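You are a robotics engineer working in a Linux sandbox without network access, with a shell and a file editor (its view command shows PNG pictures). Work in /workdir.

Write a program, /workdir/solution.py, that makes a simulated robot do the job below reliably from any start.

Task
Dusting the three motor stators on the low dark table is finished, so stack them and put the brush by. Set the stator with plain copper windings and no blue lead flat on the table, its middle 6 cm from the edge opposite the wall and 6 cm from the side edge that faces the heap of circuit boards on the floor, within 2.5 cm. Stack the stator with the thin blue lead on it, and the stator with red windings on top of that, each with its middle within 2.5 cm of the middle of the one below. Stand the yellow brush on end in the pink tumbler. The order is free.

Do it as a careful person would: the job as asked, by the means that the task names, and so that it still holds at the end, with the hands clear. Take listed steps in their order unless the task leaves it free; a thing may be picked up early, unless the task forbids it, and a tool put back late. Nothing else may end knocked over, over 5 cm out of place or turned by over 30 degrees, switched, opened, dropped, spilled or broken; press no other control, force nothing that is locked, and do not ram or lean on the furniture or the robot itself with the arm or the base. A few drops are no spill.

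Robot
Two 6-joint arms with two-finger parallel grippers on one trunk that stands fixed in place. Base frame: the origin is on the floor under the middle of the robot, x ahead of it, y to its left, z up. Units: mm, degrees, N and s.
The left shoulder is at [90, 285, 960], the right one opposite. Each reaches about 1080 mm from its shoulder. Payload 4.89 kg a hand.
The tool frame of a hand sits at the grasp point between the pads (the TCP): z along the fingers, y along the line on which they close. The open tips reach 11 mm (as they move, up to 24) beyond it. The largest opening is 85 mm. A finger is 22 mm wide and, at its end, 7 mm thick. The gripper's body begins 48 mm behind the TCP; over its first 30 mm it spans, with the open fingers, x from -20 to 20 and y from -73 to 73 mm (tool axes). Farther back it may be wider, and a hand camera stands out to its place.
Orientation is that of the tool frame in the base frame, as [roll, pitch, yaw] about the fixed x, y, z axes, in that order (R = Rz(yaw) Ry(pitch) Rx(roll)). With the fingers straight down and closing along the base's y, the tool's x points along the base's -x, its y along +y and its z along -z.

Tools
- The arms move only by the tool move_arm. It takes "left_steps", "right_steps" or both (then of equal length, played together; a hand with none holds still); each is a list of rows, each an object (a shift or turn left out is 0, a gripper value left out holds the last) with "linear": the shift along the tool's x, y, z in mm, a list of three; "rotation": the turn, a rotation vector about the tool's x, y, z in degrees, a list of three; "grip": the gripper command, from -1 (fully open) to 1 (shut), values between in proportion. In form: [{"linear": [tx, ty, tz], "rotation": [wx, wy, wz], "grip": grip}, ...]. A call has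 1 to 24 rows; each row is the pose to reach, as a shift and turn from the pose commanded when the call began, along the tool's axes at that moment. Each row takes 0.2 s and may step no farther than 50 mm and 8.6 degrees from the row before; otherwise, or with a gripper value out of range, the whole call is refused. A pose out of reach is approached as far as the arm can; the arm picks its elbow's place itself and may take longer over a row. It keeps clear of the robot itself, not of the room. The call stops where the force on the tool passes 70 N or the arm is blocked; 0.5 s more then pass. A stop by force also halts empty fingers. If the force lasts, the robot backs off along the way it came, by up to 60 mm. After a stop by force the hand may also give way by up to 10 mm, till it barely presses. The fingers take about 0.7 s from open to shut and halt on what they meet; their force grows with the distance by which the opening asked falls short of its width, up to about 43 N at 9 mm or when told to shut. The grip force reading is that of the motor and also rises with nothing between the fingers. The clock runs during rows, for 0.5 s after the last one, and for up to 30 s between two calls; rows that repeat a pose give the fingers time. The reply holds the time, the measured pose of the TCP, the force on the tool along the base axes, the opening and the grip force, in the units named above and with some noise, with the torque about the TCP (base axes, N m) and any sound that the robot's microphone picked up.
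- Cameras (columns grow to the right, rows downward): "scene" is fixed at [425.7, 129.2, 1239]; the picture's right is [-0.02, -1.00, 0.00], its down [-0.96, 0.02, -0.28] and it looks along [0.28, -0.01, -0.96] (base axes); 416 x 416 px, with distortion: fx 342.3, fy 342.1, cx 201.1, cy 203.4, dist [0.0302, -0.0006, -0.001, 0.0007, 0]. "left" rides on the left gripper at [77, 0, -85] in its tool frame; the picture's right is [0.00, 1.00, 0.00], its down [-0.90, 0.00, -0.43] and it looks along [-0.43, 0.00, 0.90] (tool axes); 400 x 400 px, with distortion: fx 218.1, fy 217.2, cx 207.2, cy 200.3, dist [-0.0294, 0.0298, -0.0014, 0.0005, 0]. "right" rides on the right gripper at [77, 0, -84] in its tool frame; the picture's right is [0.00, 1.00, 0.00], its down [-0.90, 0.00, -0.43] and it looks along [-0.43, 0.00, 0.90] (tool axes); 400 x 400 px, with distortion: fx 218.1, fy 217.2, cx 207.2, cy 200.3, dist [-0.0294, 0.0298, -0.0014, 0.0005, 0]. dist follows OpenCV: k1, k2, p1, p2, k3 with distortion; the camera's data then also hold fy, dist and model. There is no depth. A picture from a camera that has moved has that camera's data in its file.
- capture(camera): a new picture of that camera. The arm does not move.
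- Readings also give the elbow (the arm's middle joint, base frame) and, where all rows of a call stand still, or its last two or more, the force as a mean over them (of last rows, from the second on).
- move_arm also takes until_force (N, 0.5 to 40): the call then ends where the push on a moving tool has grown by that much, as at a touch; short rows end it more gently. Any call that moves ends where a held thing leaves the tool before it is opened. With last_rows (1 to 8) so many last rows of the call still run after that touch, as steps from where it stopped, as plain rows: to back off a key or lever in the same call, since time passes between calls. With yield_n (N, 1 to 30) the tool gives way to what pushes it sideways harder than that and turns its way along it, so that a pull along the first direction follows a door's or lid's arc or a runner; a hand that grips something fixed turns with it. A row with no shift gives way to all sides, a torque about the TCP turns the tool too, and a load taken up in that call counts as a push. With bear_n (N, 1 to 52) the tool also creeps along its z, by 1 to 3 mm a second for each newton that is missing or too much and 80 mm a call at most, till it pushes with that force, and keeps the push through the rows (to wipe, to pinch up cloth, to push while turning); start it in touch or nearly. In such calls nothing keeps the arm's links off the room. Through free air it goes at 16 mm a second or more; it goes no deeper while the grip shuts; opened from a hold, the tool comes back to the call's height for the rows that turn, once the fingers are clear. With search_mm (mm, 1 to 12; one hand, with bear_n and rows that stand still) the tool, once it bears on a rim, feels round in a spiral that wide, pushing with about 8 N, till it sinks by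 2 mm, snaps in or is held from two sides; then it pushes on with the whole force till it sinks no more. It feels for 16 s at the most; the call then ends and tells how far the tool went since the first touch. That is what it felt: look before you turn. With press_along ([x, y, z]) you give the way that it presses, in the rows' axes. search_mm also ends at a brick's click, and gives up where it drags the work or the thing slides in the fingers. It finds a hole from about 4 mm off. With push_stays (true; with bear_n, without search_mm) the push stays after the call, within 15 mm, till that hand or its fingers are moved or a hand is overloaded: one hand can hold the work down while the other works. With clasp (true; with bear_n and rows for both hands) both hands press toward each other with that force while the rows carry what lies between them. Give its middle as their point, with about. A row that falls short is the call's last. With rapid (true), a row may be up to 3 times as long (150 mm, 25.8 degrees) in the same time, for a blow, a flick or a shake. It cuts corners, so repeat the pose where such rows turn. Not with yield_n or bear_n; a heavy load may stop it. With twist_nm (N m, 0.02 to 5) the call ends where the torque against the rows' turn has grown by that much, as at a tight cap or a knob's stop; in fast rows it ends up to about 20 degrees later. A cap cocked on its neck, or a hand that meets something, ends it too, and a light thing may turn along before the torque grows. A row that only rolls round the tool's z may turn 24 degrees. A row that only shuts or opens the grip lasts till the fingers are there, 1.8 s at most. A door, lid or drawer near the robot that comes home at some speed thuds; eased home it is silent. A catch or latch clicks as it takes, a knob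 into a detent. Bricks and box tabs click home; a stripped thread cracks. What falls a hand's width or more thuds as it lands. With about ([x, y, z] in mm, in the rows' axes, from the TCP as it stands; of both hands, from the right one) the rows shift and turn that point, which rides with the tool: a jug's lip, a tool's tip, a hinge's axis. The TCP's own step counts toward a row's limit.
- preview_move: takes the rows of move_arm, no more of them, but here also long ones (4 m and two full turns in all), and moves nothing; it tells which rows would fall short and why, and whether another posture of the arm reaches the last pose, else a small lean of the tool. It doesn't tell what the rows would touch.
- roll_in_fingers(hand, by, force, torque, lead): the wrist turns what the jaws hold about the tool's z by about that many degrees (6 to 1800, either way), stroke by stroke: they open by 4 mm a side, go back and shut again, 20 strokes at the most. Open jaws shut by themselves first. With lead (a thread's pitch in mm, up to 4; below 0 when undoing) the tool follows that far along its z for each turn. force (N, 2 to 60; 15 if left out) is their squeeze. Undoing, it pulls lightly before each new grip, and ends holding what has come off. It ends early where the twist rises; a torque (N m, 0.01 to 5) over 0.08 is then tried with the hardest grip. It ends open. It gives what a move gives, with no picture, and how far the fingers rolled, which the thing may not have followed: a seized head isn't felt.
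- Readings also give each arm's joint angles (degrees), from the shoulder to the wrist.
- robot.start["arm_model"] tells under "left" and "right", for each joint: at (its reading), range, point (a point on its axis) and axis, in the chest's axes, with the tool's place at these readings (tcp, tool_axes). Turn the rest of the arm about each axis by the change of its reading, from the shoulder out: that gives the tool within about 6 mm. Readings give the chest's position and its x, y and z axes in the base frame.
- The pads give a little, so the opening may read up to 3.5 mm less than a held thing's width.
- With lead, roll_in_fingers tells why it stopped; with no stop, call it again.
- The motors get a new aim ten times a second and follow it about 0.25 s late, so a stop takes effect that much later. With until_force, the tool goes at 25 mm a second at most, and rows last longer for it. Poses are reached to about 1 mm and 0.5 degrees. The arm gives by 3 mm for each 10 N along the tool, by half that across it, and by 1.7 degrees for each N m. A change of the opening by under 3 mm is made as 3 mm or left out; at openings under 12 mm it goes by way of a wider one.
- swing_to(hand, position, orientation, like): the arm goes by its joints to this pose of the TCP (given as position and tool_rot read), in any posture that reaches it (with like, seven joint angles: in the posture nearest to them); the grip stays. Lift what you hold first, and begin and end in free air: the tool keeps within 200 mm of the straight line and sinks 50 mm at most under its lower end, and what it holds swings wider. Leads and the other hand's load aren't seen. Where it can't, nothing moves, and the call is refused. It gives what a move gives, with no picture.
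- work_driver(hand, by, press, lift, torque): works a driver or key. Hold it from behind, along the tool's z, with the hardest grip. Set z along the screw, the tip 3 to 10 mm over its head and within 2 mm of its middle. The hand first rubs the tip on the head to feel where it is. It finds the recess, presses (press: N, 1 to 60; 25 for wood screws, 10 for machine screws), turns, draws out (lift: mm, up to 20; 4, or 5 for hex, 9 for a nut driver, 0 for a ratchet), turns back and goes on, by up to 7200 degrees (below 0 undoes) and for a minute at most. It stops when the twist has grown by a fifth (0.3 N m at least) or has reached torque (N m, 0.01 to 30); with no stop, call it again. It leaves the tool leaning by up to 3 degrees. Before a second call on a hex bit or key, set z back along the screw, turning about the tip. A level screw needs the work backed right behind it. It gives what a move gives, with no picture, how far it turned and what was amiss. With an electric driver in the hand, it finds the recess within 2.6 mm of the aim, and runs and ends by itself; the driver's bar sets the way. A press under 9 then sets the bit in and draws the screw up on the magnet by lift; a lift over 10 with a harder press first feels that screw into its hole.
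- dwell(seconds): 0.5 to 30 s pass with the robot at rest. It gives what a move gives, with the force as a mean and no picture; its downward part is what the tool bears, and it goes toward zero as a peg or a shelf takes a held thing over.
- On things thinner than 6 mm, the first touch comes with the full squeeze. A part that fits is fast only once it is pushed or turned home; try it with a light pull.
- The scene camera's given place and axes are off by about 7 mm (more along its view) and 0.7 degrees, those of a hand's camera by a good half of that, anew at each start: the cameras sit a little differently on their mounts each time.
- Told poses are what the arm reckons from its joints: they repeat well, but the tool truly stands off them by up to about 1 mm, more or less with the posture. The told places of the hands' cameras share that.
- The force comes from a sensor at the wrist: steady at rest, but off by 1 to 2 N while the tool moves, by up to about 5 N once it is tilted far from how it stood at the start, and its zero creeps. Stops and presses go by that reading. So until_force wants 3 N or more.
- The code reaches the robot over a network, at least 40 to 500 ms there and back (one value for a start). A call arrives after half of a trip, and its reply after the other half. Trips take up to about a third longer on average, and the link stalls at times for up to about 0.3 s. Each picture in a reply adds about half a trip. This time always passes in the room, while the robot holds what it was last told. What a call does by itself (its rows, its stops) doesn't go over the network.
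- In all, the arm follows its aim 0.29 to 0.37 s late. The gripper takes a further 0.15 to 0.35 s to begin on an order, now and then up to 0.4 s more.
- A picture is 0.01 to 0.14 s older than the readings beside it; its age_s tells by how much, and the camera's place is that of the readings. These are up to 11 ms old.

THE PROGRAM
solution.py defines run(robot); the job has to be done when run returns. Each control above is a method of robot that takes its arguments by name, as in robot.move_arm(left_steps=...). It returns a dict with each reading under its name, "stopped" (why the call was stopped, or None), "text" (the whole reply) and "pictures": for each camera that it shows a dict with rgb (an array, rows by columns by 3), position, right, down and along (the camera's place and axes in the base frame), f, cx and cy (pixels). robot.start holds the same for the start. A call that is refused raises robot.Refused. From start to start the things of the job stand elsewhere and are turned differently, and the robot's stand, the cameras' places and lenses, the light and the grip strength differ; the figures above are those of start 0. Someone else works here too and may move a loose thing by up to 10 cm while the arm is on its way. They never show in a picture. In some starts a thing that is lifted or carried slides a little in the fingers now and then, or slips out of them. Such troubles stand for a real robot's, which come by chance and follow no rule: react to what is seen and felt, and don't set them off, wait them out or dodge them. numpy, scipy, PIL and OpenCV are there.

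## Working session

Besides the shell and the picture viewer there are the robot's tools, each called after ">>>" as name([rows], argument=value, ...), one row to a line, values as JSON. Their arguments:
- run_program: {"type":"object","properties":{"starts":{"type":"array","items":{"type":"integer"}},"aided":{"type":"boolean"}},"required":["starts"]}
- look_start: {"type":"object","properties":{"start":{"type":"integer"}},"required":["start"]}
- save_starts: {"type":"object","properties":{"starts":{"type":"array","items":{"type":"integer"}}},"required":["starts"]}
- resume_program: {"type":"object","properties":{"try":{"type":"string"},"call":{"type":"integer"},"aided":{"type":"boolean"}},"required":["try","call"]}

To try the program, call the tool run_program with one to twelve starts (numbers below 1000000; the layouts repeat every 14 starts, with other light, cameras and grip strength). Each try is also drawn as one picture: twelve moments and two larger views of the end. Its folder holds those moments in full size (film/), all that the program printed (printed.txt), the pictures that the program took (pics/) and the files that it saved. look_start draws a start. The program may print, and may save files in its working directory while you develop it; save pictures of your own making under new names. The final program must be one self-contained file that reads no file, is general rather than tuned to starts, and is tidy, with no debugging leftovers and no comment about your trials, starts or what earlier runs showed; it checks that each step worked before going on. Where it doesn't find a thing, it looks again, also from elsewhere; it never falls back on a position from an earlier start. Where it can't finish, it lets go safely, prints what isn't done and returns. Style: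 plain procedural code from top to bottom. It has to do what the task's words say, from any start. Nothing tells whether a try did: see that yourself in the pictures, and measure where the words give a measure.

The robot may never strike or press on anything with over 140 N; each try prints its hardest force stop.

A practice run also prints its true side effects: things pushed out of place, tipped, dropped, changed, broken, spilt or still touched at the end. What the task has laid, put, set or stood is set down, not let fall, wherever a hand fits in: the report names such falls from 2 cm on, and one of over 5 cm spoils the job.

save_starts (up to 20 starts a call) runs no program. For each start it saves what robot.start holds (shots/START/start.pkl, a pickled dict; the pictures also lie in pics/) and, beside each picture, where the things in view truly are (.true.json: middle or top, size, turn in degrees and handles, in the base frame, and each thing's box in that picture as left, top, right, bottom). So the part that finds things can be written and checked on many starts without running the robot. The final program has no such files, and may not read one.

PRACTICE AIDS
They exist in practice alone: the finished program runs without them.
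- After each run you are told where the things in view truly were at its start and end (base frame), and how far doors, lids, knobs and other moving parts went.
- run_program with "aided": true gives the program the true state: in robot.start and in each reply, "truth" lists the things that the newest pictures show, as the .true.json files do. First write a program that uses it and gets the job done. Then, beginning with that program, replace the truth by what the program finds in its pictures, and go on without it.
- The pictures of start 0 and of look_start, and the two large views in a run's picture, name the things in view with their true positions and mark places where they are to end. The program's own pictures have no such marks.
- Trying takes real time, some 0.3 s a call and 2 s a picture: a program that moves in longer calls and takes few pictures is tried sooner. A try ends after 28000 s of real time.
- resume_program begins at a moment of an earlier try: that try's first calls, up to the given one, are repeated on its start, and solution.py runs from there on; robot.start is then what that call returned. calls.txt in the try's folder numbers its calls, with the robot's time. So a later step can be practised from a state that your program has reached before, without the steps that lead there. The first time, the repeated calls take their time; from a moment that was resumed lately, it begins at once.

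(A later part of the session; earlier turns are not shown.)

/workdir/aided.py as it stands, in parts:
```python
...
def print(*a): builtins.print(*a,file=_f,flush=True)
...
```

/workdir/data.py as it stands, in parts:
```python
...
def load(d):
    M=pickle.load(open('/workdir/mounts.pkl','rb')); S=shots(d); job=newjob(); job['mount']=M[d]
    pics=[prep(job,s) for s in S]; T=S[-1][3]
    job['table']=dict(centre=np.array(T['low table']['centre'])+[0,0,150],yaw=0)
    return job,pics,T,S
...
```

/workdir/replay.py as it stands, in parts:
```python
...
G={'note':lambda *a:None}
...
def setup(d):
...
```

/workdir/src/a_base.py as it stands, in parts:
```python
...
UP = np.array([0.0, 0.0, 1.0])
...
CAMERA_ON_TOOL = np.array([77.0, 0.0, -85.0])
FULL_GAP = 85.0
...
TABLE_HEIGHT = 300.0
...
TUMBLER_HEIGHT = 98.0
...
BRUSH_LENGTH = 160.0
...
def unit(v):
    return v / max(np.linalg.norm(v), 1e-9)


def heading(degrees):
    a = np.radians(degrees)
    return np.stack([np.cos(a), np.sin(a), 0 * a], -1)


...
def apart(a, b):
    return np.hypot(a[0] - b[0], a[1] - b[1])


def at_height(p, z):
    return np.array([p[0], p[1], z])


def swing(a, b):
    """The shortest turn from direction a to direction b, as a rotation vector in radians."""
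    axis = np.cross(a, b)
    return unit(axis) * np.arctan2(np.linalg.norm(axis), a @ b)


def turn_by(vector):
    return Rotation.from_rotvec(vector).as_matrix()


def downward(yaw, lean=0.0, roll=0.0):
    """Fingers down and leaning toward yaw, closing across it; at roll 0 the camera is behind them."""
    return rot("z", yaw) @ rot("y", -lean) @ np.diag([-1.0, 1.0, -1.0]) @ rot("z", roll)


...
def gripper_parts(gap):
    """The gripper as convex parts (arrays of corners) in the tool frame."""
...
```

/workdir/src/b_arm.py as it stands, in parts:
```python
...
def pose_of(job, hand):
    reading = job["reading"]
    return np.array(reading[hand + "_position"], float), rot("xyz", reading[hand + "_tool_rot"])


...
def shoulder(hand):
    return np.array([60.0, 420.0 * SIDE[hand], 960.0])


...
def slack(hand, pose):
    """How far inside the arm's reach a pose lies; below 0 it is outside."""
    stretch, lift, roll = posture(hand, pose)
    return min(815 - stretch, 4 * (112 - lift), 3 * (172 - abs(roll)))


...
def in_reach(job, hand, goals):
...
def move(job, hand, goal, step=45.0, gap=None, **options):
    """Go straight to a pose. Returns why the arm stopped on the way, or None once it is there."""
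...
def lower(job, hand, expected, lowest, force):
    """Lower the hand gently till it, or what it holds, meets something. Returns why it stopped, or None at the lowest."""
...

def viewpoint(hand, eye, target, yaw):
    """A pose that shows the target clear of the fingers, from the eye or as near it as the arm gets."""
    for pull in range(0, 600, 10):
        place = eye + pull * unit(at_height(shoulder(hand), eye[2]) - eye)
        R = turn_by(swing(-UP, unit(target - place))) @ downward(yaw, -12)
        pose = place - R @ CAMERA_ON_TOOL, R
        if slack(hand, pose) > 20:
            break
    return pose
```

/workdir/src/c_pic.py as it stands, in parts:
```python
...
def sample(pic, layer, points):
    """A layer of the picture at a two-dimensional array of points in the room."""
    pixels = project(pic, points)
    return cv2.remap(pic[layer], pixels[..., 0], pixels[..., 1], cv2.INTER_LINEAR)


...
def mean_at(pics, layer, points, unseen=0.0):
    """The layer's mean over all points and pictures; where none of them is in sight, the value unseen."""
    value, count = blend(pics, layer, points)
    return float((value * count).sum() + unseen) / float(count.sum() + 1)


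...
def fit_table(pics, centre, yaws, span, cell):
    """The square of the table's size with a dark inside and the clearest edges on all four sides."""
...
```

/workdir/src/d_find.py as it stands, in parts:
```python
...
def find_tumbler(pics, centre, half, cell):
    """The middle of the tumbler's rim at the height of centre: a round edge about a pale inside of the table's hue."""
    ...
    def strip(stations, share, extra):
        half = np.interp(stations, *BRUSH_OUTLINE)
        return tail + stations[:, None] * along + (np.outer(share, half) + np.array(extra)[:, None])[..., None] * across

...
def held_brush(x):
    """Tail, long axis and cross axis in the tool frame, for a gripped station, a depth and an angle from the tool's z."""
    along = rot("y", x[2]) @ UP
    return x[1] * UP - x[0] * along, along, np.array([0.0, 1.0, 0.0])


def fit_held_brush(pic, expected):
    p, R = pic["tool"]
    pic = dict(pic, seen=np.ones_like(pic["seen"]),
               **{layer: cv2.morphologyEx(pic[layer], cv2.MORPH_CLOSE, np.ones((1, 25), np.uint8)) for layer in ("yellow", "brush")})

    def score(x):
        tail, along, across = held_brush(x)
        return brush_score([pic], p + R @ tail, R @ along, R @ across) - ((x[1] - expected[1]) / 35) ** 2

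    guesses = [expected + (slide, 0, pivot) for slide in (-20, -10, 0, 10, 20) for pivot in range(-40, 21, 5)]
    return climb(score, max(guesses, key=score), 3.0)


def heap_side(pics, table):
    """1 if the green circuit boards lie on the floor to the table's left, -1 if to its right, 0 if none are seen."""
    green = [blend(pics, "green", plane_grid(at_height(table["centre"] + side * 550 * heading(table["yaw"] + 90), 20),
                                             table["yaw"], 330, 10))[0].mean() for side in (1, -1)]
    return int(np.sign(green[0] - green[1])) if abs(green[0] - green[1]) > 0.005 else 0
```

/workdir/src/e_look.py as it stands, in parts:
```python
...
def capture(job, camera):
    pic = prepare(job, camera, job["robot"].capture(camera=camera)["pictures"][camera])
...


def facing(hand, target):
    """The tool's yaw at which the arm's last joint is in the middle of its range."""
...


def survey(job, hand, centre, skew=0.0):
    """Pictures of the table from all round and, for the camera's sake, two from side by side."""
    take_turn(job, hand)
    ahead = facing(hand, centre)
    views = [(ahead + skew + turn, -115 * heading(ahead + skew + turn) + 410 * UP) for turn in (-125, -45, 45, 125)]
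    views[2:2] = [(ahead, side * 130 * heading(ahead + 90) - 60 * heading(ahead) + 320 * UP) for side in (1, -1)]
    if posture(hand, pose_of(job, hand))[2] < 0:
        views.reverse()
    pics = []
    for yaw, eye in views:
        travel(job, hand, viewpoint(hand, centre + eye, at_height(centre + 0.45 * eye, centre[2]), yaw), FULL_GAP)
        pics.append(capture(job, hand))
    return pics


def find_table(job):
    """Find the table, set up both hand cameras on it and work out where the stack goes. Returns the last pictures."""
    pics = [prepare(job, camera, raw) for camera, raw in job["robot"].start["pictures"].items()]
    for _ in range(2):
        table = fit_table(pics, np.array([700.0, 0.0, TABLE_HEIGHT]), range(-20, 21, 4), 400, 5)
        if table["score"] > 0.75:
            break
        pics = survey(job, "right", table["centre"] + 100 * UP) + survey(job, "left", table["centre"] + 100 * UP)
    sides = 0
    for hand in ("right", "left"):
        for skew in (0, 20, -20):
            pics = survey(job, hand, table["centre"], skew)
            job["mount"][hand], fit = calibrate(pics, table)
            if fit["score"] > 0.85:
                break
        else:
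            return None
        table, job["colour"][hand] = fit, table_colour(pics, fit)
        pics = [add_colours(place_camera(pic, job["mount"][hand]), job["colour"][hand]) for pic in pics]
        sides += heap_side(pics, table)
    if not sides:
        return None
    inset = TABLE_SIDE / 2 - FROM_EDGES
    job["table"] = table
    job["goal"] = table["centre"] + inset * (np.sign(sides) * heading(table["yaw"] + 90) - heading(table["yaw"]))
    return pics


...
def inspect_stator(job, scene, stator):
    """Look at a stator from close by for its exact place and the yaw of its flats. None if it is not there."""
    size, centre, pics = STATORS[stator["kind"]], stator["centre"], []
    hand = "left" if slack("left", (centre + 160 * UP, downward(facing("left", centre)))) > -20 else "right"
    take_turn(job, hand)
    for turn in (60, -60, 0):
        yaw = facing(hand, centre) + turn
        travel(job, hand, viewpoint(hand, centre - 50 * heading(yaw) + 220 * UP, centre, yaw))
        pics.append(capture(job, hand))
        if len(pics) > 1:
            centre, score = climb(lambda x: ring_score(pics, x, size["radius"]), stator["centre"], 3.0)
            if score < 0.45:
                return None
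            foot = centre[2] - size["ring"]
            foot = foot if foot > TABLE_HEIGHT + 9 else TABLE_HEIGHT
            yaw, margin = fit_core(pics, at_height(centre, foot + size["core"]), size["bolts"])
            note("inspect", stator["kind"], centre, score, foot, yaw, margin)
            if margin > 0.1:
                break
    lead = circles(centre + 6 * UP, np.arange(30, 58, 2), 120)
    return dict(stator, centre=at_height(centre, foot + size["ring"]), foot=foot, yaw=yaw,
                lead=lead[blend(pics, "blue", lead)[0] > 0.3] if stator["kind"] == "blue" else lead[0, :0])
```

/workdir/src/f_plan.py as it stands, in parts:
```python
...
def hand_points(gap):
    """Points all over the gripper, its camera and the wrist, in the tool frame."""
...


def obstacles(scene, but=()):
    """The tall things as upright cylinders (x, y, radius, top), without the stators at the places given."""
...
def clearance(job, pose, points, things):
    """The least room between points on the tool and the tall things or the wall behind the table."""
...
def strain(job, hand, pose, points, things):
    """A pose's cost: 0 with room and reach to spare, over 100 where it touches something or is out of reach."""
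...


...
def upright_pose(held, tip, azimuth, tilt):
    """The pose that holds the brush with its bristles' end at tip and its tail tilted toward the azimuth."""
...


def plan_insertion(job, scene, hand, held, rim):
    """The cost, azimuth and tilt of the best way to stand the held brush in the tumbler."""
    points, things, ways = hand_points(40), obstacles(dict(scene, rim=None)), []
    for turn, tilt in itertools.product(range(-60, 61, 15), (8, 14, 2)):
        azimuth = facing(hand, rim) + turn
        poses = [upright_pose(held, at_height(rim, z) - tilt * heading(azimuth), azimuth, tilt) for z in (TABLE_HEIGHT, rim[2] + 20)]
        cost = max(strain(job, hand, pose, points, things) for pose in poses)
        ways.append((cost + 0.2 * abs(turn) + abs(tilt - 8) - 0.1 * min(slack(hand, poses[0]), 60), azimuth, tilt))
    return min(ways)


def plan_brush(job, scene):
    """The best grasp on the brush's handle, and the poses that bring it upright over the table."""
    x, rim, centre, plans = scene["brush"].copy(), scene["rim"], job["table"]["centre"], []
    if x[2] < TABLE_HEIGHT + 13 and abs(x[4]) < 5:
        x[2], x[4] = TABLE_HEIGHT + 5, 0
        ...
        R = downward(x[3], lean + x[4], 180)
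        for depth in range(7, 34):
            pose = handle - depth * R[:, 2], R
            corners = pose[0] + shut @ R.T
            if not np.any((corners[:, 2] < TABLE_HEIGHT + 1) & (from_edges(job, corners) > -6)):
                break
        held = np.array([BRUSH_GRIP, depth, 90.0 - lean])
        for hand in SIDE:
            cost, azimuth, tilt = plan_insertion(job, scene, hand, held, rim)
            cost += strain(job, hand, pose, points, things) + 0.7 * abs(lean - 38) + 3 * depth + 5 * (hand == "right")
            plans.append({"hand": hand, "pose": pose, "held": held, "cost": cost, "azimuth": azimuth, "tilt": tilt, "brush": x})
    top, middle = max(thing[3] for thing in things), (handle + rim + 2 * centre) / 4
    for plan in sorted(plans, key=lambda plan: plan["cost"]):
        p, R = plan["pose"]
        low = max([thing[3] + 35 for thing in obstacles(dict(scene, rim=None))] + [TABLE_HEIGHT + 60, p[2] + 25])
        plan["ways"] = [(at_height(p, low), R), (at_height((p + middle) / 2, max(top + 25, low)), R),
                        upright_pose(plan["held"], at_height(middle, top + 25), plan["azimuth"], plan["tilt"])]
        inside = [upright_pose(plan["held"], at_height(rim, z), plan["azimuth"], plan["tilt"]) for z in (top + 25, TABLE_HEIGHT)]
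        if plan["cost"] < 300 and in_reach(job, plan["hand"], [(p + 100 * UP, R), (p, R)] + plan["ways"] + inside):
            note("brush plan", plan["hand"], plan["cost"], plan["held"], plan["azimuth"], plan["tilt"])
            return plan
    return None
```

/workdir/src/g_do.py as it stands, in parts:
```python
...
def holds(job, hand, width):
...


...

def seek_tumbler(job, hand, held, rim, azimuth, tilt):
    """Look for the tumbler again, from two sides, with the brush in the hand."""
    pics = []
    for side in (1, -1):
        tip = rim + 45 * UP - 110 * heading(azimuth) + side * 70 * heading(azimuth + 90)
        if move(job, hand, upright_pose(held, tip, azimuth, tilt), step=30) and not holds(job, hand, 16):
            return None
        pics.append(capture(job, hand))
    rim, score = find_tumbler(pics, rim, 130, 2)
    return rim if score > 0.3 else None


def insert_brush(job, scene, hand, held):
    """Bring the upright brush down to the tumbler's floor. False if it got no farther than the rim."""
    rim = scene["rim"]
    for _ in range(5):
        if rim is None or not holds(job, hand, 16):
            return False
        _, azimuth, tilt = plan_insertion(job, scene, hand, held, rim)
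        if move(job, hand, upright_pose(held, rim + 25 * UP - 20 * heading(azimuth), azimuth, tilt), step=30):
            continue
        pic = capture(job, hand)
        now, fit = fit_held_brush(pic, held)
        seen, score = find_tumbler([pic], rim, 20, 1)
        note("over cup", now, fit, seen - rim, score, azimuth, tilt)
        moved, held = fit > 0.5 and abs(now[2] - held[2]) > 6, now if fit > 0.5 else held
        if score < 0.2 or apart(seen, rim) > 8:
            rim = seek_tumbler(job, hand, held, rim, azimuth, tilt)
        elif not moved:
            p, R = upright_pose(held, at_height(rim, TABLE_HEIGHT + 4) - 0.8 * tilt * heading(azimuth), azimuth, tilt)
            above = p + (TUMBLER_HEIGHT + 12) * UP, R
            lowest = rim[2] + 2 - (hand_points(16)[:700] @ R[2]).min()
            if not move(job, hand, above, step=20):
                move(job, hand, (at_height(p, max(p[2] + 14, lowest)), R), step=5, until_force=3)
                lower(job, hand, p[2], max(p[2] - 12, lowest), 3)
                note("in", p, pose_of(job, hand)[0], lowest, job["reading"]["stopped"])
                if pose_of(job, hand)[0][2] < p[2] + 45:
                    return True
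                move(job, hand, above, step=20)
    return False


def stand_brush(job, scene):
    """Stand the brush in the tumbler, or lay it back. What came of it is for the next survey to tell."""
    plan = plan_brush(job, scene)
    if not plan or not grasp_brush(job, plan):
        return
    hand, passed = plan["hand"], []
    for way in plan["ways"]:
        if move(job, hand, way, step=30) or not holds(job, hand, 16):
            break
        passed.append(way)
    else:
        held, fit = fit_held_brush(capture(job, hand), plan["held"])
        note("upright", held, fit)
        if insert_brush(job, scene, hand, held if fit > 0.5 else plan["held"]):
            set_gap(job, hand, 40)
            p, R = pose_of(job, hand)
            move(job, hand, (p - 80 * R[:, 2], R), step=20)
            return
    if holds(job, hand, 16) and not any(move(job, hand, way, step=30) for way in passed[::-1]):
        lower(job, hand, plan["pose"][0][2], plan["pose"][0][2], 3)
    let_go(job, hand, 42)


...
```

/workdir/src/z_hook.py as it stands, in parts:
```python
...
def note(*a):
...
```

View /workdir/v/s.png

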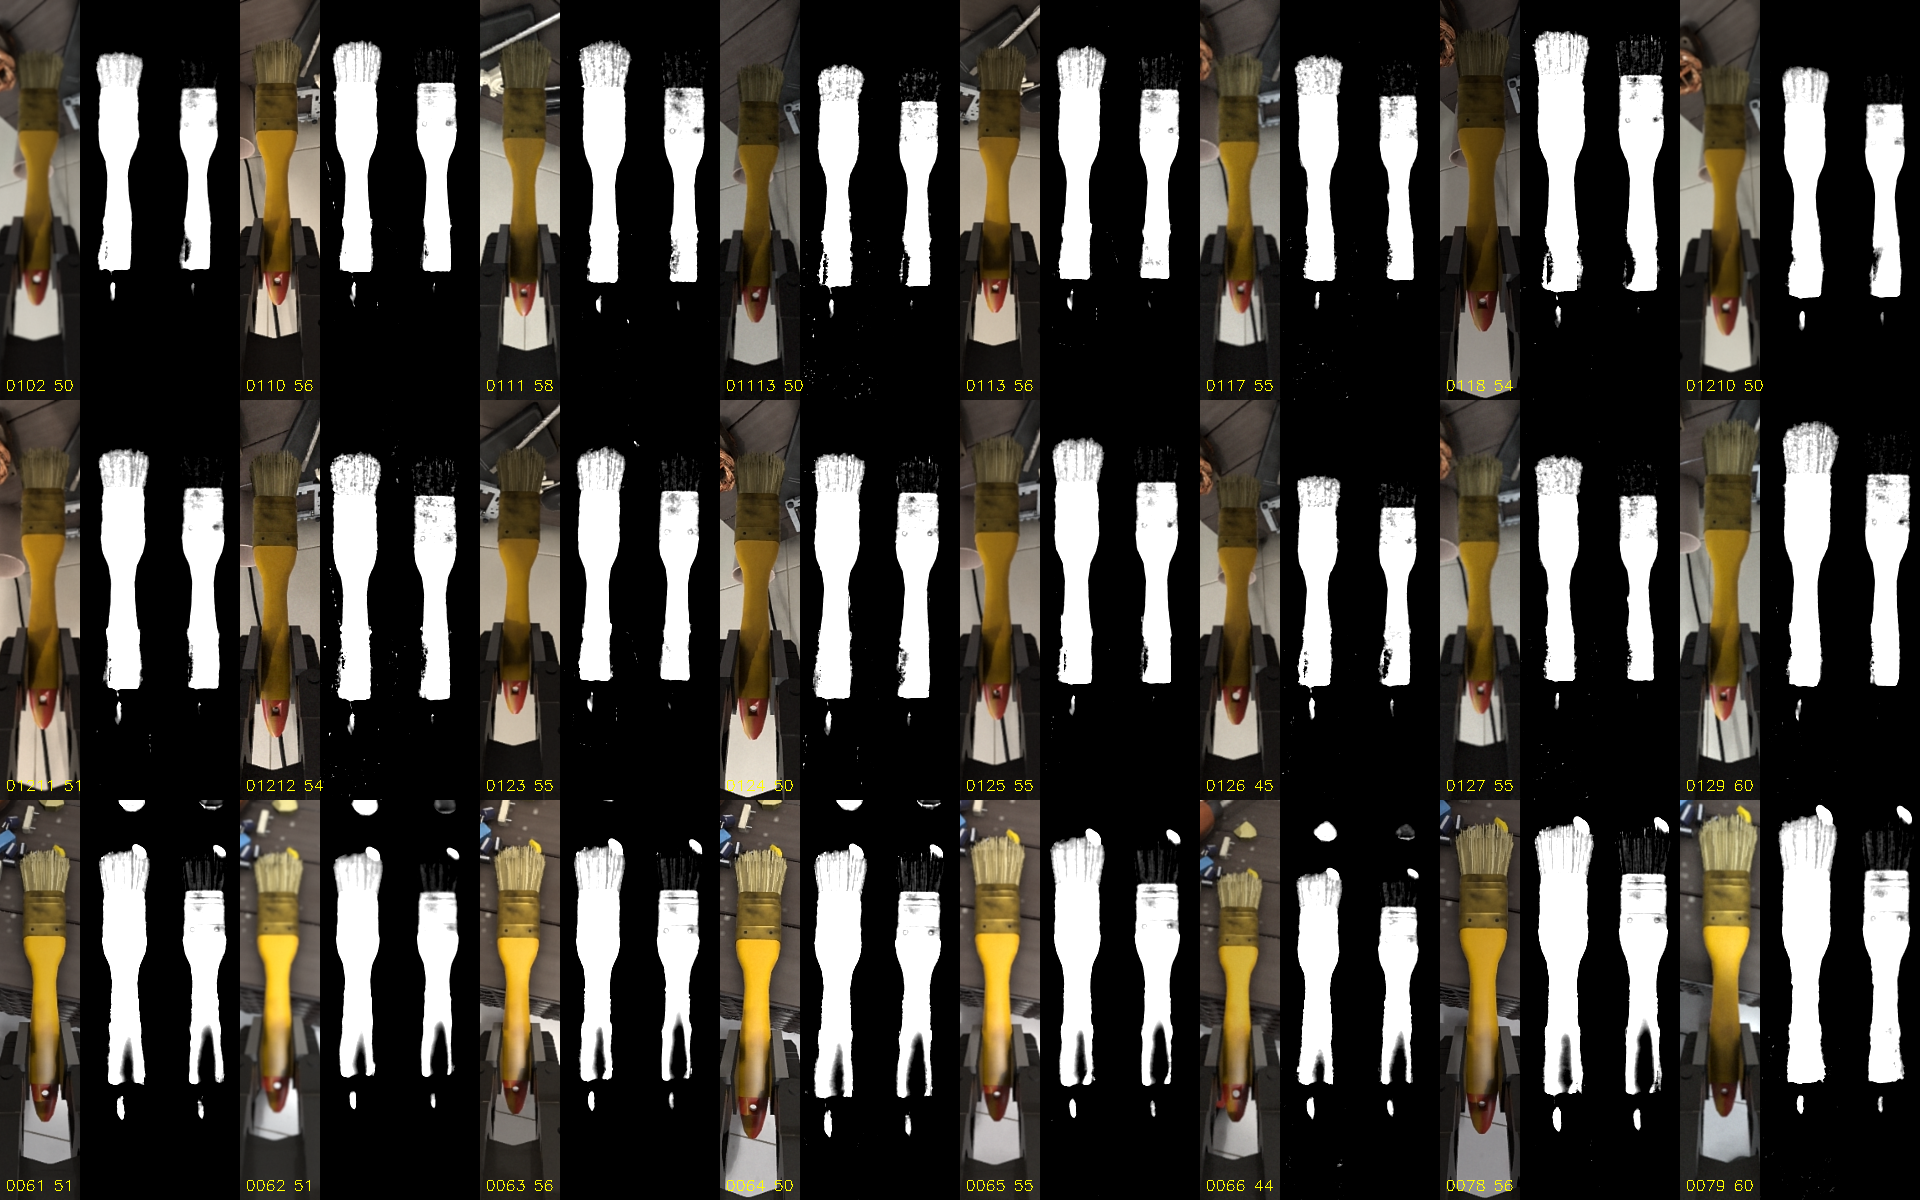

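```bash
cd /workdir; cat > t_h3.py <<'EOF'
from replay import *
H=pickle.load(open('held.pkl','rb'))
def marks(pic):
    p,R=pic['tool']; eye=(pic['at']-p)@R
    angles=np.radians(np.arange(-65,20,0.2))
    fan=np.array([[(eye[0]+110*np.sin(a),y,eye[2]+110*np.cos(a)) for a in angles] for y in (-6,-3,0,3,6)])
    ends=[]
    for layer in('yellow','brush'):
        total=np.cumsum(np.sort(sample(pic,layer,p+fan@R.T),0)[-2:].mean(0)-0.5)
        ends.append(np.unravel_index(np.triu(total-total[:,None]).argmax(),(len(total),)*2))
    return eye,angles[[ends[0][0],ends[0][1],ends[1][1]]]
for h in H: h['eye'],h['m']=marks(h['pic'])
def model(x,eye,par):
    tail,along,_=held_brush(x); n=np.array([along[2],0,-along[0]])
    pts=tail+np.outer(par[:3],along)+np.outer(par[3:6],n)-eye
    return np.arctan2(pts[:,0],pts[:,2])
res=least_squares(lambda par:np.concatenate([np.degrees(model(h['true'],h['eye'],par)-h['m']) for h in H]+[(par[3:]-4)*1.0]),[16,128,160,4,4,4.],loss='soft_l1')
par=res.x; print(par); r=res.fun[:-3].reshape(-1,3); print(np.median(np.abs(r),0),np.abs(r).max(0))
for par in (par,np.array([16,128,158,4,4,4.])):
  E=[]
  for h in H:
    exp=np.array([32,7,5*round(h['true'][2]/5)]) if '/' in h['name'] else 0
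    f=least_squares(lambda x:np.r_[np.degrees(model(x,h['eye'],par)-h['m'])/[0.7,0.5,0.8],(x-exp)/[6,2.5,20]],exp)
    x=f.x; tip=lambda x:(lambda t:t[0]+160*t[1])(held_brush(x))
    e=tip(x)-tip(h['true']); al=held_brush(h['true'])[1]
    E.append((x[2]-h['true'][2],e@al,e@[al[2],0,-al[0]],f.cost)); h['x']=x
  E=np.array(E); print('mean',E.mean(0),'sd',E.std(0),'max',np.abs(E).max(0))
  for h,e in zip(H,E):
    if abs(e[2])>9 or e[3]>3: print(h['name'],h['true'],h['x'],e)
print(sorted(int(h['true'][2]) for h in H)[:30])
EOF
python3 t_h3.py
```

```text
[ 16.55 129.58 158.28   4.73   3.97   4.11]
[0.26 0.47 0.59] [ 9.74 23.48 32.13]
mean [ -7.19  -6.27 -13.55   1.56] sd [16.12 14.84 31.07  3.29] max [ 55.3   58.79 100.32  13.49]
006_start1/9 [33.25  8.11 50.2 ] [34.59  6.73 20.7 ] [-29.5  -18.48 -60.7    1.18]
006_start1/10 [32.97  8.27 50.2 ] [38.53  6.    4.28] [-45.92 -43.98 -85.52   6.29]
006_start2/9 [34.21  8.15 50.1 ] [33.3   6.37 26.85] [-23.25 -10.53 -48.65  12.11]
006_start2/10 [33.78  7.72 50.1 ] [39.4  5.9  5.7] [-44.4  -41.22 -82.98   4.69]
006_start3/9 [32.1   7.58 55.8 ] [33.92  6.41 24.13] [-31.67 -21.26 -65.23  11.9 ]
006_start3/10 [31.47  6.96 55.8 ] [37.66  6.1   8.6 ] [-47.2  -45.89 -89.05   8.78]
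006_start4/9 [32.95  7.87 51.2 ] [33.37  6.25 25.38] [-25.82 -14.07 -53.89  13.35]
006_start4/10 [32.56  7.89 51.2 ] [38.69  5.95  5.18] [-46.02 -44.4  -85.78   3.26]
006_start5/9 [31.57  6.82 55.8 ] [34.01  6.32 24.43] [-31.37 -21.13 -65.17  12.49]
006_start5/10 [31.49  7.59 55.9 ] [39.01  5.9   4.62] [-51.28 -53.79 -93.01   4.05]
006_start6/9 [32.93  9.25 45.  ] [34.23  6.33 23.3 ] [-21.7  -12.28 -44.45  11.13]
006_start6/10 [32.86  8.79 45.  ] [40.12  5.75  4.52] [-40.48 -38.11 -75.67   4.83]
007_start8/6 [33.46 10.34 36.9 ] [15.51  9.   31.01] [ -5.89  16.11 -14.03   4.78]
007_start8/10 [34.27 11.1  34.2 ] [23.06  7.76 25.42] [ -8.78   6.85 -19.02   7.77]
007_start9/9 [29.4   6.02 60.8 ] [32.61  6.63 21.84] [-38.96 -31.26 -80.63  10.79]
007_start9/10 [29.38  6.31 60.8 ] [36.3   6.31  6.61] [ -54.19  -58.26 -100.32    7.77]
007_start10/9 [32.68  8.72 51.2 ] [34.23  6.71 18.59] [-32.61 -22.64 -66.22   1.56]
007_start10/10 [32.92  8.78 51.2 ] [37.25  6.14  6.26] [-44.94 -41.83 -84.65   7.07]
007_start11/9 [33.55  8.51 55.8 ] [34.71  6.61 20.41] [-35.39 -25.37 -70.98   2.23]
007_start11/10 [32.82  8.47 55.8 ] [36.77  6.21  8.11] [-47.69 -45.49 -89.26   8.52]
007_start12/9 [29.79  6.31 56.  ] [32.48  6.57 22.83] [-33.17 -23.32 -69.98  11.93]
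007_start12/10 [29.54  6.54 56.  ] [37.13  6.19  5.64] [-50.36 -52.28 -94.34   4.32]
007_start14/9 [33.57  7.86 60.1 ] [33.7   6.41 23.61] [-36.5  -25.62 -73.85  10.36]
007_start14/10 [32.93  7.65 60.2 ] [38.55  5.92  4.9 ] [-55.3  -58.79 -98.35   9.1 ]
007_start15/9 [31.1   6.46 51.  ] [34.87  6.56 19.44] [-31.56 -22.22 -65.56   2.52]
007_start15/10 [30.58  6.45 51.1 ] [39.16  5.87  4.31] [-46.79 -47.05 -87.62   3.51]
007_start16/9 [31.95  7.44 50.1 ] [34.7   6.73 19.98] [-30.12 -20.13 -62.34   1.29]
007_start16/10 [31.53  7.59 51.2 ] [37.56  6.19  6.89] [-44.31 -41.74 -84.44   3.12]
007_start17/9 [32.28  6.82 55.1 ] [33.81  6.42 23.64] [-31.46 -20.31 -65.51  11.76]
007_start17/10 [31.85  7.08 55.1 ] [38.13  6.02  7.6 ] [-47.5  -46.42 -88.98   9.47]
007_start18/9 [31.49  7.48 50.  ] [34.81  6.62 20.79] [-29.21 -19.8  -60.44   1.61]
007_start18/10 [31.67  8.04 51.1 ] [38.53  6.03  5.85] [-45.25 -44.08 -84.7    4.04]
007_start19/9 [34.01  8.46 55.9 ] [33.47  6.28 25.45] [-30.45 -18.13 -62.32  13.49]
007_start19/10 [33.61  9.07 56.  ] [39.17  5.86  4.09] [-51.91 -53.65 -92.43   4.12]
007_start20/9 [32.82  7.39 46.1 ] [33.54  6.33 25.76] [-20.34  -9.35 -43.19  11.69]
007_start20/10 [33.14  8.17 46.1 ] [39.15  5.93  5.53] [-40.57 -36.62 -76.99   4.07]
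mean [ -6.92  -5.64 -12.95   1.72] sd [16.22 14.77 31.62  3.46] max [ 55.27  58.12 101.17  14.58]
006_start1/9 [33.25  8.11 50.2 ] [33.8   6.82 20.84] [-29.36 -17.58 -60.88   1.12]
006_start1/10 [32.97  8.27 50.2 ] [37.58  6.16  4.33] [-45.87 -43.15 -86.25   5.83]
006_start2/9 [34.21  8.15 50.1 ] [32.48  6.41 26.98] [-23.12  -9.63 -48.74  13.11]
006_start2/10 [33.78  7.72 50.1 ] [38.43  6.05  5.74] [-44.36 -40.37 -83.71   4.29]
006_start3/9 [32.1   7.58 55.8 ] [33.09  6.46 24.25] [-31.55 -20.37 -65.48  12.8 ]
006_start3/10 [31.47  6.96 55.8 ] [36.71  6.23  8.64] [-47.16 -45.11 -89.81   9.04]
006_start4/9 [32.95  7.87 51.2 ] [32.57  6.28 25.53] [-25.67 -13.19 -53.97  14.46]
006_start4/10 [32.56  7.89 51.2 ] [37.76  6.1   5.24] [-45.96 -43.59 -86.48   3.08]
006_start5/9 [31.57  6.82 55.8 ] [33.19  6.37 24.56] [-31.24 -20.26 -65.39  13.45]
006_start5/10 [31.49  7.59 55.9 ] [38.04  6.05  4.65] [-51.25 -53.04 -93.84   3.88]
006_start6/9 [32.93  9.25 45.  ] [33.39  6.38 23.42] [-21.58 -11.37 -44.55  12.  ]
006_start6/10 [32.86  8.79 45.  ] [39.16  5.9   4.56] [-40.44 -37.21 -76.33   4.38]
007_start8/6 [33.46 10.34 36.9 ] [14.77  9.07 31.17] [ -5.73  16.95 -13.74   5.  ]
007_start8/10 [34.27 11.1  34.2 ] [22.24  7.82 25.55] [ -8.65   7.75 -18.89   8.69]
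007_start9/9 [29.4   6.02 60.8 ] [31.78  6.69 21.96] [-38.85 -30.41 -81.01  11.6 ]
007_start9/10 [29.38  6.31 60.8 ] [35.34  6.45  6.64] [ -54.16  -57.57 -101.17    7.98]
007_start10/9 [32.68  8.72 51.2 ] [33.42  6.8  18.72] [-32.48 -21.74 -66.47   1.65]
007_start10/10 [32.92  8.78 51.2 ] [36.31  6.28  6.3 ] [-44.9  -41.02 -85.36   7.29]
007_start11/9 [33.55  8.51 55.8 ] [33.92  6.69 20.56] [-35.24 -24.5  -71.25   2.4 ]
007_start11/10 [32.82  8.47 55.8 ] [35.85  6.34  8.17] [-47.63 -44.72 -89.97   8.83]
007_start12/9 [29.79  6.31 56.  ] [31.65  6.63 22.96] [-33.04 -22.45 -70.24  12.86]
007_start12/10 [29.54  6.54 56.  ] [36.18  6.34  5.68] [-50.32 -51.52 -95.13   4.33]
007_start14/9 [33.57  7.86 60.1 ] [32.9   6.46 23.74] [-36.36 -24.77 -74.12  11.22]
007_start14/10 [32.93  7.65 60.2 ] [37.6   6.07  4.93] [-55.27 -58.12 -99.22   9.27]
007_start15/9 [31.1   6.46 51.  ] [34.05  6.65 19.57] [-31.43 -21.32 -65.82   2.76]
007_start15/10 [30.58  6.45 51.1 ] [38.21  6.02  4.35] [-46.75 -46.24 -88.38   3.27]
007_start16/9 [31.95  7.44 50.1 ] [33.91  6.82 20.12] [-29.98 -19.23 -62.54   1.18]
007_start16/10 [31.53  7.59 51.2 ] [36.63  6.33  6.95] [-44.25 -40.9  -85.11   2.88]
007_start17/9 [32.28  6.82 55.1 ] [32.98  6.47 23.76] [-31.34 -19.43 -65.77  12.65]
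007_start17/10 [31.85  7.08 55.1 ] [37.17  6.16  7.63] [-47.47 -45.65 -89.76   9.72]
007_start18/9 [31.49  7.48 50.  ] [33.99  6.71 20.92] [-29.08 -18.89 -60.65   1.72]
007_start18/10 [31.67  8.04 51.1 ] [37.58  6.18  5.89] [-45.21 -43.24 -85.42   3.7 ]
007_start19/9 [34.01  8.46 55.9 ] [32.67  6.31 25.59] [-30.31 -17.27 -62.48  14.58]
007_start19/10 [33.61  9.07 56.  ] [38.23  6.01  4.13] [-51.87 -52.91 -93.24   3.94]
007_start20/9 [32.82  7.39 46.1 ] [32.71  6.37 25.89] [-20.21  -8.45 -43.24  12.65]
007_start20/10 [33.14  8.17 46.1 ] [38.19  6.08  5.57] [-40.53 -35.73 -77.65   3.69]
[34, 34, 36, 36, 36, 36, 43, 43, 43, 44, 44, 44, 45, 45, 45, 45, 45, 45, 45, 46, 46, 46, 48, 49, 49, 49, 49, 49, 49, 49]
```

```bash
cd /workdir; sed -i "s/^H=pickle.load(open('held.pkl','rb'))/H=[h for h in pickle.load(open('held.pkl','rb')) if not(h['pic']['tool'][0][2]<500 and h['pic']['tool'][0][0]>750)]/; s/for par in (par,np.array(\[16,128,158,4,4,4.\])):/for par in (np.array([16.5,129.5,158,4.5,4,4.]),):/; s/exp=np.array(\[32,7,5\*round(h\['true'\]\[2\]\/5)\]) if '\/' in h\['name'\] else 0/exp=np.array([32,7,5*round(h['true'][2]\/5) if h['true'][2]>40 else 55])/; s/or e\[3\]>3/or e[3]>3 or h['true'][2]<40/" t_h3.py; cat >> t_h3.py <<'EOF'
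ims=[]
for h in H:
    if h['true'][2]<40:
        p=h['pic']; f=lambda l:np.repeat(np.uint8(np.clip(p[l],0,1)*255)[...,None],3,2)
        ims.append(np.hstack([p['rgb'][...,::-1][:,147:267],f('brush')[:,167:247],f('yellow')[:,167:247]]))
cv2.imwrite('v/s.png',np.hstack(ims))
EOF
python3 t_h3.py
```

```text
[ 16.46 130.46 159.52   4.64   4.12   4.28]
[0.27 0.3  0.39] [9.79 1.01 2.17]
mean [0.61 0.16 1.69 0.21] sd [1.24 1.93 2.56 0.56] max [ 5.83 16.23 13.92  5.6 ]
007_start8/4 [34.36 10.74 37.  ] [32.53  7.09 36.19] [-0.81 -1.09  0.39  0.5 ]
007_start8/5 [35.23 11.43 37.  ] [32.94  7.08 36.4 ] [-0.59 -1.19  1.3   0.57]
007_start8/6 [33.46 10.34 36.9 ] [15.47  9.07 31.07] [ -5.83  16.23 -13.92   5.6 ]
007_start8/7 [34.01 10.11 36.9 ] [22.92  8.25 33.28] [-3.62  9.33 -7.53  2.14]
007_start8/9 [35.05 11.65 34.3 ] [23.06  8.24 30.45] [-3.85  8.86 -7.27  2.31]
[34, 36, 36, 36, 36, 43, 43, 43, 44, 44, 44, 45, 45, 45, 45, 45, 46, 48, 49, 49, 49, 49, 49, 49, 49, 50, 50, 50, 50, 50]
```

View /workdir/v/s.png

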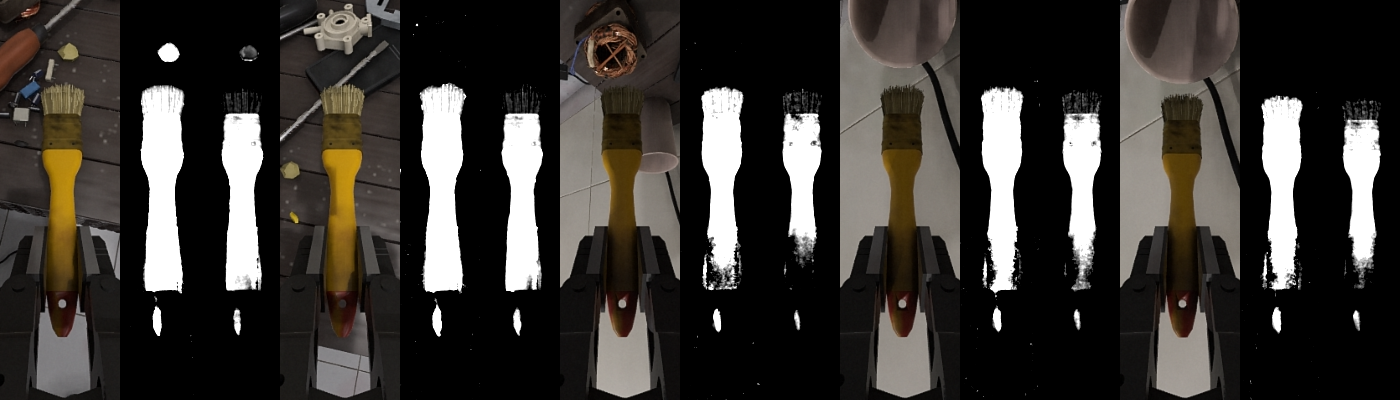

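```bash
cd /workdir; sed -i "s/np.sort(sample(pic,layer,p+fan@R.T),0)\[-2:\].mean(0)-0.5/np.median(sample(pic,layer,p+fan@R.T),0)-0.4/; s/angles\[\[ends\[0\]\[0\],ends\[0\]\[1\],ends\[1\]\[1\]\]\]/angles[[ends[1][0],ends[0][1],ends[1][1]]]/; s/np.array(\[16.5,129.5,158,4.5,4,4.\])/np.array([16.,130,160,4,4,4.])/" t_h3.py; python3 t_h3.py; cat > t_h4.py <<'EOF'
from replay import *
H=[h for h in pickle.load(open('held.pkl','rb')) if (h['pic']['tool'][0][2]<500 and h['pic']['tool'][0][0]>750)]
ims=[]
for h in H[1:16:2]:
    p=h['pic']; f=lambda l:np.repeat(np.uint8(np.clip(p[l],0,1)*255)[...,None],3,2)
    ims.append(np.hstack([p['rgb'][...,::-1][:,107:307],f('brush')[:,167:247],f('pink')[:,127:287]]))
cv2.imwrite('v/s.png',np.vstack([np.hstack(ims[:4]),np.hstack(ims[4:8])]))
EOF
python3 t_h4.py
```

```text
[ 16.35 130.47 158.69   4.69   4.11   4.21]
[0.29 0.29 0.38] [4.65 1.02 1.15]
mean [-0.44  0.41 -0.52  0.19] sd [0.94 1.05 1.88 0.22] max [3.64 7.85 7.35 1.81]
007_start8/4 [34.36 10.74 37.  ] [32.35  7.07 35.72] [-1.27 -0.94 -0.63  0.48]
007_start8/5 [35.23 11.43 37.  ] [32.38  7.03 35.51] [-1.49 -0.71 -0.66  0.48]
007_start8/6 [33.46 10.34 36.9 ] [23.58  8.15 33.26] [-3.64  7.85 -7.35  1.81]
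007_start8/7 [34.01 10.11 36.9 ] [30.16  7.24 35.8 ] [-1.1   1.53 -0.76  0.56]
007_start8/9 [35.05 11.65 34.3 ] [30.31  7.22 32.74] [-1.56  1.03 -1.03  0.74]
[34, 36, 36, 36, 36, 43, 43, 43, 44, 44, 44, 45, 45, 45, 45, 45, 46, 48, 49, 49, 49, 49, 49, 49, 49, 50, 50, 50, 50, 50]
```

View /workdir/v/s.png

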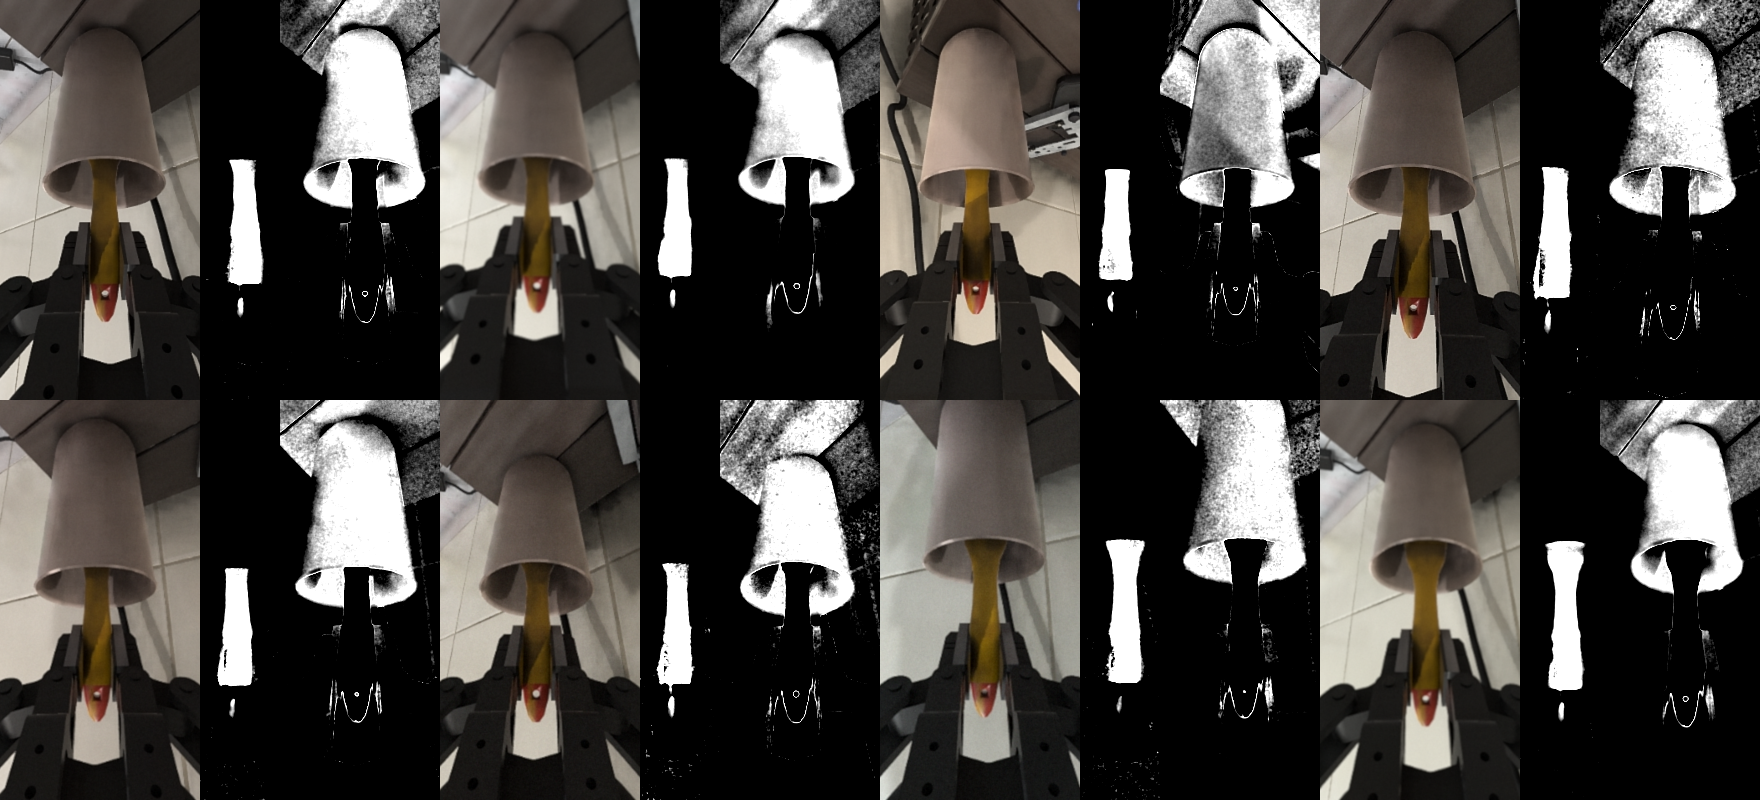

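```bash
cd /workdir; cat > ed.py <<'EOF'
def sub(f,a,b):
    f='/workdir/src/'+f; s=open(f).read(); assert s.count(a)==1,(f,a,s.count(a)); open(f,'w').write(s.replace(a,b))
def func(f,name,new):
    "replace a top-level function; returns the old text"
    import re
    f='/workdir/src/'+f; s=open(f).read(); i=s.index('def '+name+'(')
    m=re.search(r'\n\n\n(?=\S)',s[i:]); j=i+m.start()+1 if m else len(s)
    old=s[i:j]
    s=s[:i]+new.strip('\n')+'\n'+s[j:] if new.strip() else s[:i].rstrip('\n')+'\n'+s[j:]
    open(f,'w').write(s); return old
EOF
python3 - <<'EOF'
import sys; sys.path.insert(0,'/workdir')
from ed import *
func('d_find.py','fit_held_brush','''
def fit_held_brush(pic, expected):
    """How the brush sits in the fingers, from the sight lines to its red tail, its ferrule's end and its tip; None if unclear."""
    p, R = pic["tool"]
    eye, angles, runs = (pic["at"] - p) @ R, np.arange(-65, 20, 0.2), {}
    fan = np.array([(eye[0], y, eye[2]) + 110 * heading(angles)[:, [1, 2, 0]] for y in range(-6, 7, 3)])
    for layer in ("brush", "yellow"):
        total = np.cumsum(np.median(sample(pic, layer, p + fan @ R.T), 0) - 0.4)
        runs[layer] = angles[list(divmod(np.triu(total - total[:, None]).argmax(), len(total)))]
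    seen = runs["brush"][0], runs["yellow"][1], runs["brush"][1]

    def misses(x):
        tail, along, across = held_brush(x)
        marks = tail + np.outer((16, 130, BRUSH_LENGTH), along) + 4 * np.cross(across, along) - eye
        return np.append((np.degrees(np.arctan2(marks[:, 0], marks[:, 2])) - seen) / (0.7, 0.5, 0.8), (x - expected) / (6, 2.5, 20))

    fit = least_squares(misses, expected)
    note("held", fit.x, fit.cost)
    return fit.x if fit.cost < 12 else None


def bristles_hidden(pic, held):
    """Whether the held brush's handle is in sight but not its head, as when it stands in the tumbler."""
    p, R = pic["tool"]
    tail, along, _ = held_brush(held)
    handle, head = (mean_at([dict(pic, seen=np.ones_like(pic["seen"]))], "brush", p + (tail + np.outer(stations, along))[None] @ R.T)
                    for stations in (range(30, 55), range(110, 150)))
    note("hidden", handle, head)
    return handle > 0.3 and head < 0.3
''')
func('b_arm.py','viewpoint','')
sub('e_look.py','def survey(','''def viewpoint(job, hand, eye, target, yaw):
    """A pose that shows the target clear of the fingers, from the eye or as near it as the arm and the wall allow."""
    points = hand_points(FULL_GAP)
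    for pull in range(0, 600, 10):
        place = eye + pull * unit(at_height(shoulder(hand), eye[2]) - eye)
        R = turn_by(swing(-UP, unit(target - place))) @ downward(yaw, -12)
        pose = place - R @ CAMERA_ON_TOOL, R
        if slack(hand, pose) > 20 and clearance(job, pose, points, []) > 25:
            break
    return pose


def survey(''')
sub('e_look.py','viewpoint(hand, centre + eye,','viewpoint(job, hand, centre + eye,')
sub('e_look.py','viewpoint(hand, centre - 50','viewpoint(job, hand, centre - 50')
sub('e_look.py','''        table = fit_table(pics, np.array''','''        job["table"] = table = fit_table(pics, np.array''')
func('f_plan.py','plan_insertion','''
def plan_insertion(job, scene, hand, held, rim):
    """The best way to stand the held brush in the tumbler: two poses to look from, one over it and one down in it."""
    points, things, plans = hand_points(40), obstacles(dict(scene, rim=None)), []
    height = max(thing[3] for thing in obstacles(scene)) + 25
    for turn, tilt in itertools.product(range(-45, 46, 15), (8, 14, 2, -6, -14)):
        azimuth = facing(hand, rim) + turn
        floor = at_height(rim, TABLE_HEIGHT + 4) - 0.8 * tilt * heading(azimuth)
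        tips = [at_height(rim, height) - 120 * heading(azimuth + side) for side in (33, -33)] + [at_height(floor, height), floor]
        poses = [upright_pose(held, tip, azimuth, tilt) for tip in tips]
        cost = max(strain(job, hand, pose, points, things) for pose in poses)
        plans.append({"cost": cost + 0.2 * abs(turn) + abs(tilt - 8) - 0.1 * min(slack(hand, poses[3]), 60),
                      "looks": poses[:2], "over": poses[2], "down": poses[3], "azimuth": azimuth, "tilt": tilt})
    return min(plans, key=lambda plan: plan["cost"])
''')
sub('f_plan.py','''            cost, azimuth, tilt = plan_insertion(job, scene, hand, held, rim)
            cost += strain(job, hand, pose, points, things) + 0.7 * abs(lean - 38) + 3 * depth + 5 * (hand == "right")
            plans.append({"hand": hand, "pose": pose, "held": held, "cost": cost, "azimuth": azimuth, "tilt": tilt, "brush": x})
''','''            plan = plan_insertion(job, scene, hand, held, rim)
            cost = strain(job, hand, pose, points, things) + 0.7 * abs(lean - 38) + 3 * depth + 5 * (hand == "right")
            plans.append(dict(plan, hand=hand, pose=pose, held=held, brush=x, cost=plan["cost"] + cost))
''')
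sub('f_plan.py','''        inside = [upright_pose(plan["held"], at_height(rim, z), plan["azimuth"], plan["tilt"]) for z in (top + 25, TABLE_HEIGHT)]
        if plan["cost"] < 300 and in_reach(job, plan["hand"], [(p + 100 * UP, R), (p, R)] + plan["ways"] + inside):
''','''        if plan["cost"] < 300 and in_reach(job, plan["hand"], [(p + 100 * UP, R), (p, R), *plan["ways"], plan["over"], plan["down"]]):
''')
func('g_do.py','seek_tumbler','')
func('g_do.py','insert_brush','''
def lower_brush(job, hand, plan, held):
    """Bring the brush over the tumbler and down to its floor. If it doesn't get there, lift it again and return False."""
    p, R = plan["down"]
    lowest = TABLE_HEIGHT + TUMBLER_HEIGHT + 2 - (np.vstack(gripper_parts(16)) @ R[2]).min()
    if move(job, hand, plan["over"], step=30):
        return False
    move(job, hand, (at_height(p, max(p[2] + 14, lowest)), R), step=5, until_force=3)
    lower(job, hand, p[2], max(p[2] - 12, lowest), 3)
    note("in", p, pose_of(job, hand)[0], lowest, job["reading"]["stopped"])
    if pose_of(job, hand)[0][2] < p[2] + 45 and bristles_hidden(capture(job, hand), held):
        return True
    move(job, hand, plan["over"], step=20)
    return False


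def insert_brush(job, scene, hand, held):
    """Check where the tumbler stands and how the brush sits in the fingers, then stand it on the tumbler's floor."""
    rim = scene["rim"]
    for attempt in range(6):
        plan = plan_insertion(job, scene, hand, held, rim)
        if plan["cost"] > 200 or not holds(job, hand, 16) or move(job, hand, plan["looks"][attempt % 2], step=30):
            return False
        pic = capture(job, hand)
        now, (seen, score) = fit_held_brush(pic, held), find_tumbler([pic], rim, 130, 2)
        note("look", seen - rim, score, plan["azimuth"], plan["tilt"], plan["cost"])
        held = held if now is None else now
        if score > 0.25 and apart(seen, rim) > 10:
            rim = seen
        elif score > 0.25 and now is not None:
            plan = plan_insertion(job, scene, hand, held, rim)
            if plan["cost"] < 200 and lower_brush(job, hand, plan, held):
                return True
    return False
''')
sub('g_do.py','''        held, fit = fit_held_brush(capture(job, hand), plan["held"])
        note("upright", held, fit)
        if insert_brush(job, scene, hand, held if fit > 0.5 else plan["held"]):
''','''        if insert_brush(job, scene, hand, plan["held"]):
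''')
EOF
sh build.sh; cat > t_s.py <<'EOF'
from replay import *
job,pics=setup('runs/012_start9')
rim=np.array([822,29,398.])
for p in pics:
    if 36<p['call']<64:
        print(p['call'],find_tumbler([p],rim,130,2),fit_held_brush(p,np.array([32,7,60.])))
H=[h for h in pickle.load(open('held.pkl','rb'))]
G['note']=lambda *a:R.append(a[1:])
for inside in (True,False):
    R=[]
    for h in H:
        if (h['pic']['tool'][0][2]<500 and h['pic']['tool'][0][0]>750)==inside: bristles_hidden(h['pic'],h['true'])
    print(np.min(R,0),np.max(R,0))
EOF
python3 t_s.py
```

```text
37 (array([820.,  33., 398.]), np.float64(0.5400302513258524)) [32.28  6.85 59.58]
39 (array([824.,  33., 398.]), np.float64(0.18647410446059107)) [31.82  6.69 58.97]
41 (array([892.,  57., 398.]), np.float64(0.039718318082788515)) [31.72  6.77 59.53]
43 (array([822.,  33., 398.]), np.float64(0.61199019028834)) [31.2   6.64 59.03]
45 (array([822.,  33., 398.]), np.float64(0.5895464047424035)) [32.01  6.54 59.75]
47 (array([882.,  39., 398.]), np.float64(0.032957875386319224)) [31.51  6.72 59.01]
49 (array([820.,  33., 398.]), np.float64(0.6145940771191449)) [31.83  6.69 58.98]
51 (array([822.,  33., 398.]), np.float64(0.5813132601840959)) [31.59  6.87 58.97]
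53 (array([824.,  33., 398.]), np.float64(0.11011294063759965)) [31.63  6.44 59.83]
55 (array([826.,  29., 398.]), np.float64(0.612385770860505)) [31.86  6.44 58.41]
57 (array([824.,  31., 398.]), np.float64(0.6355908871052983)) [31.89  6.24 59.72]
59 (array([826.,  31., 398.]), np.float64(0.12770136630782267)) [31.68  6.37 60.04]
61 (array([824.,  33., 398.]), np.float64(0.4109854589237878)) [31.85  6.51 59.98]
63 (array([824.,  31., 398.]), np.float64(0.6309159548581386)) [31.8   6.39 59.84]
[0.96 0.  ] [0.96 0.61]
[0.44 0.92] [0.96 0.98]
```

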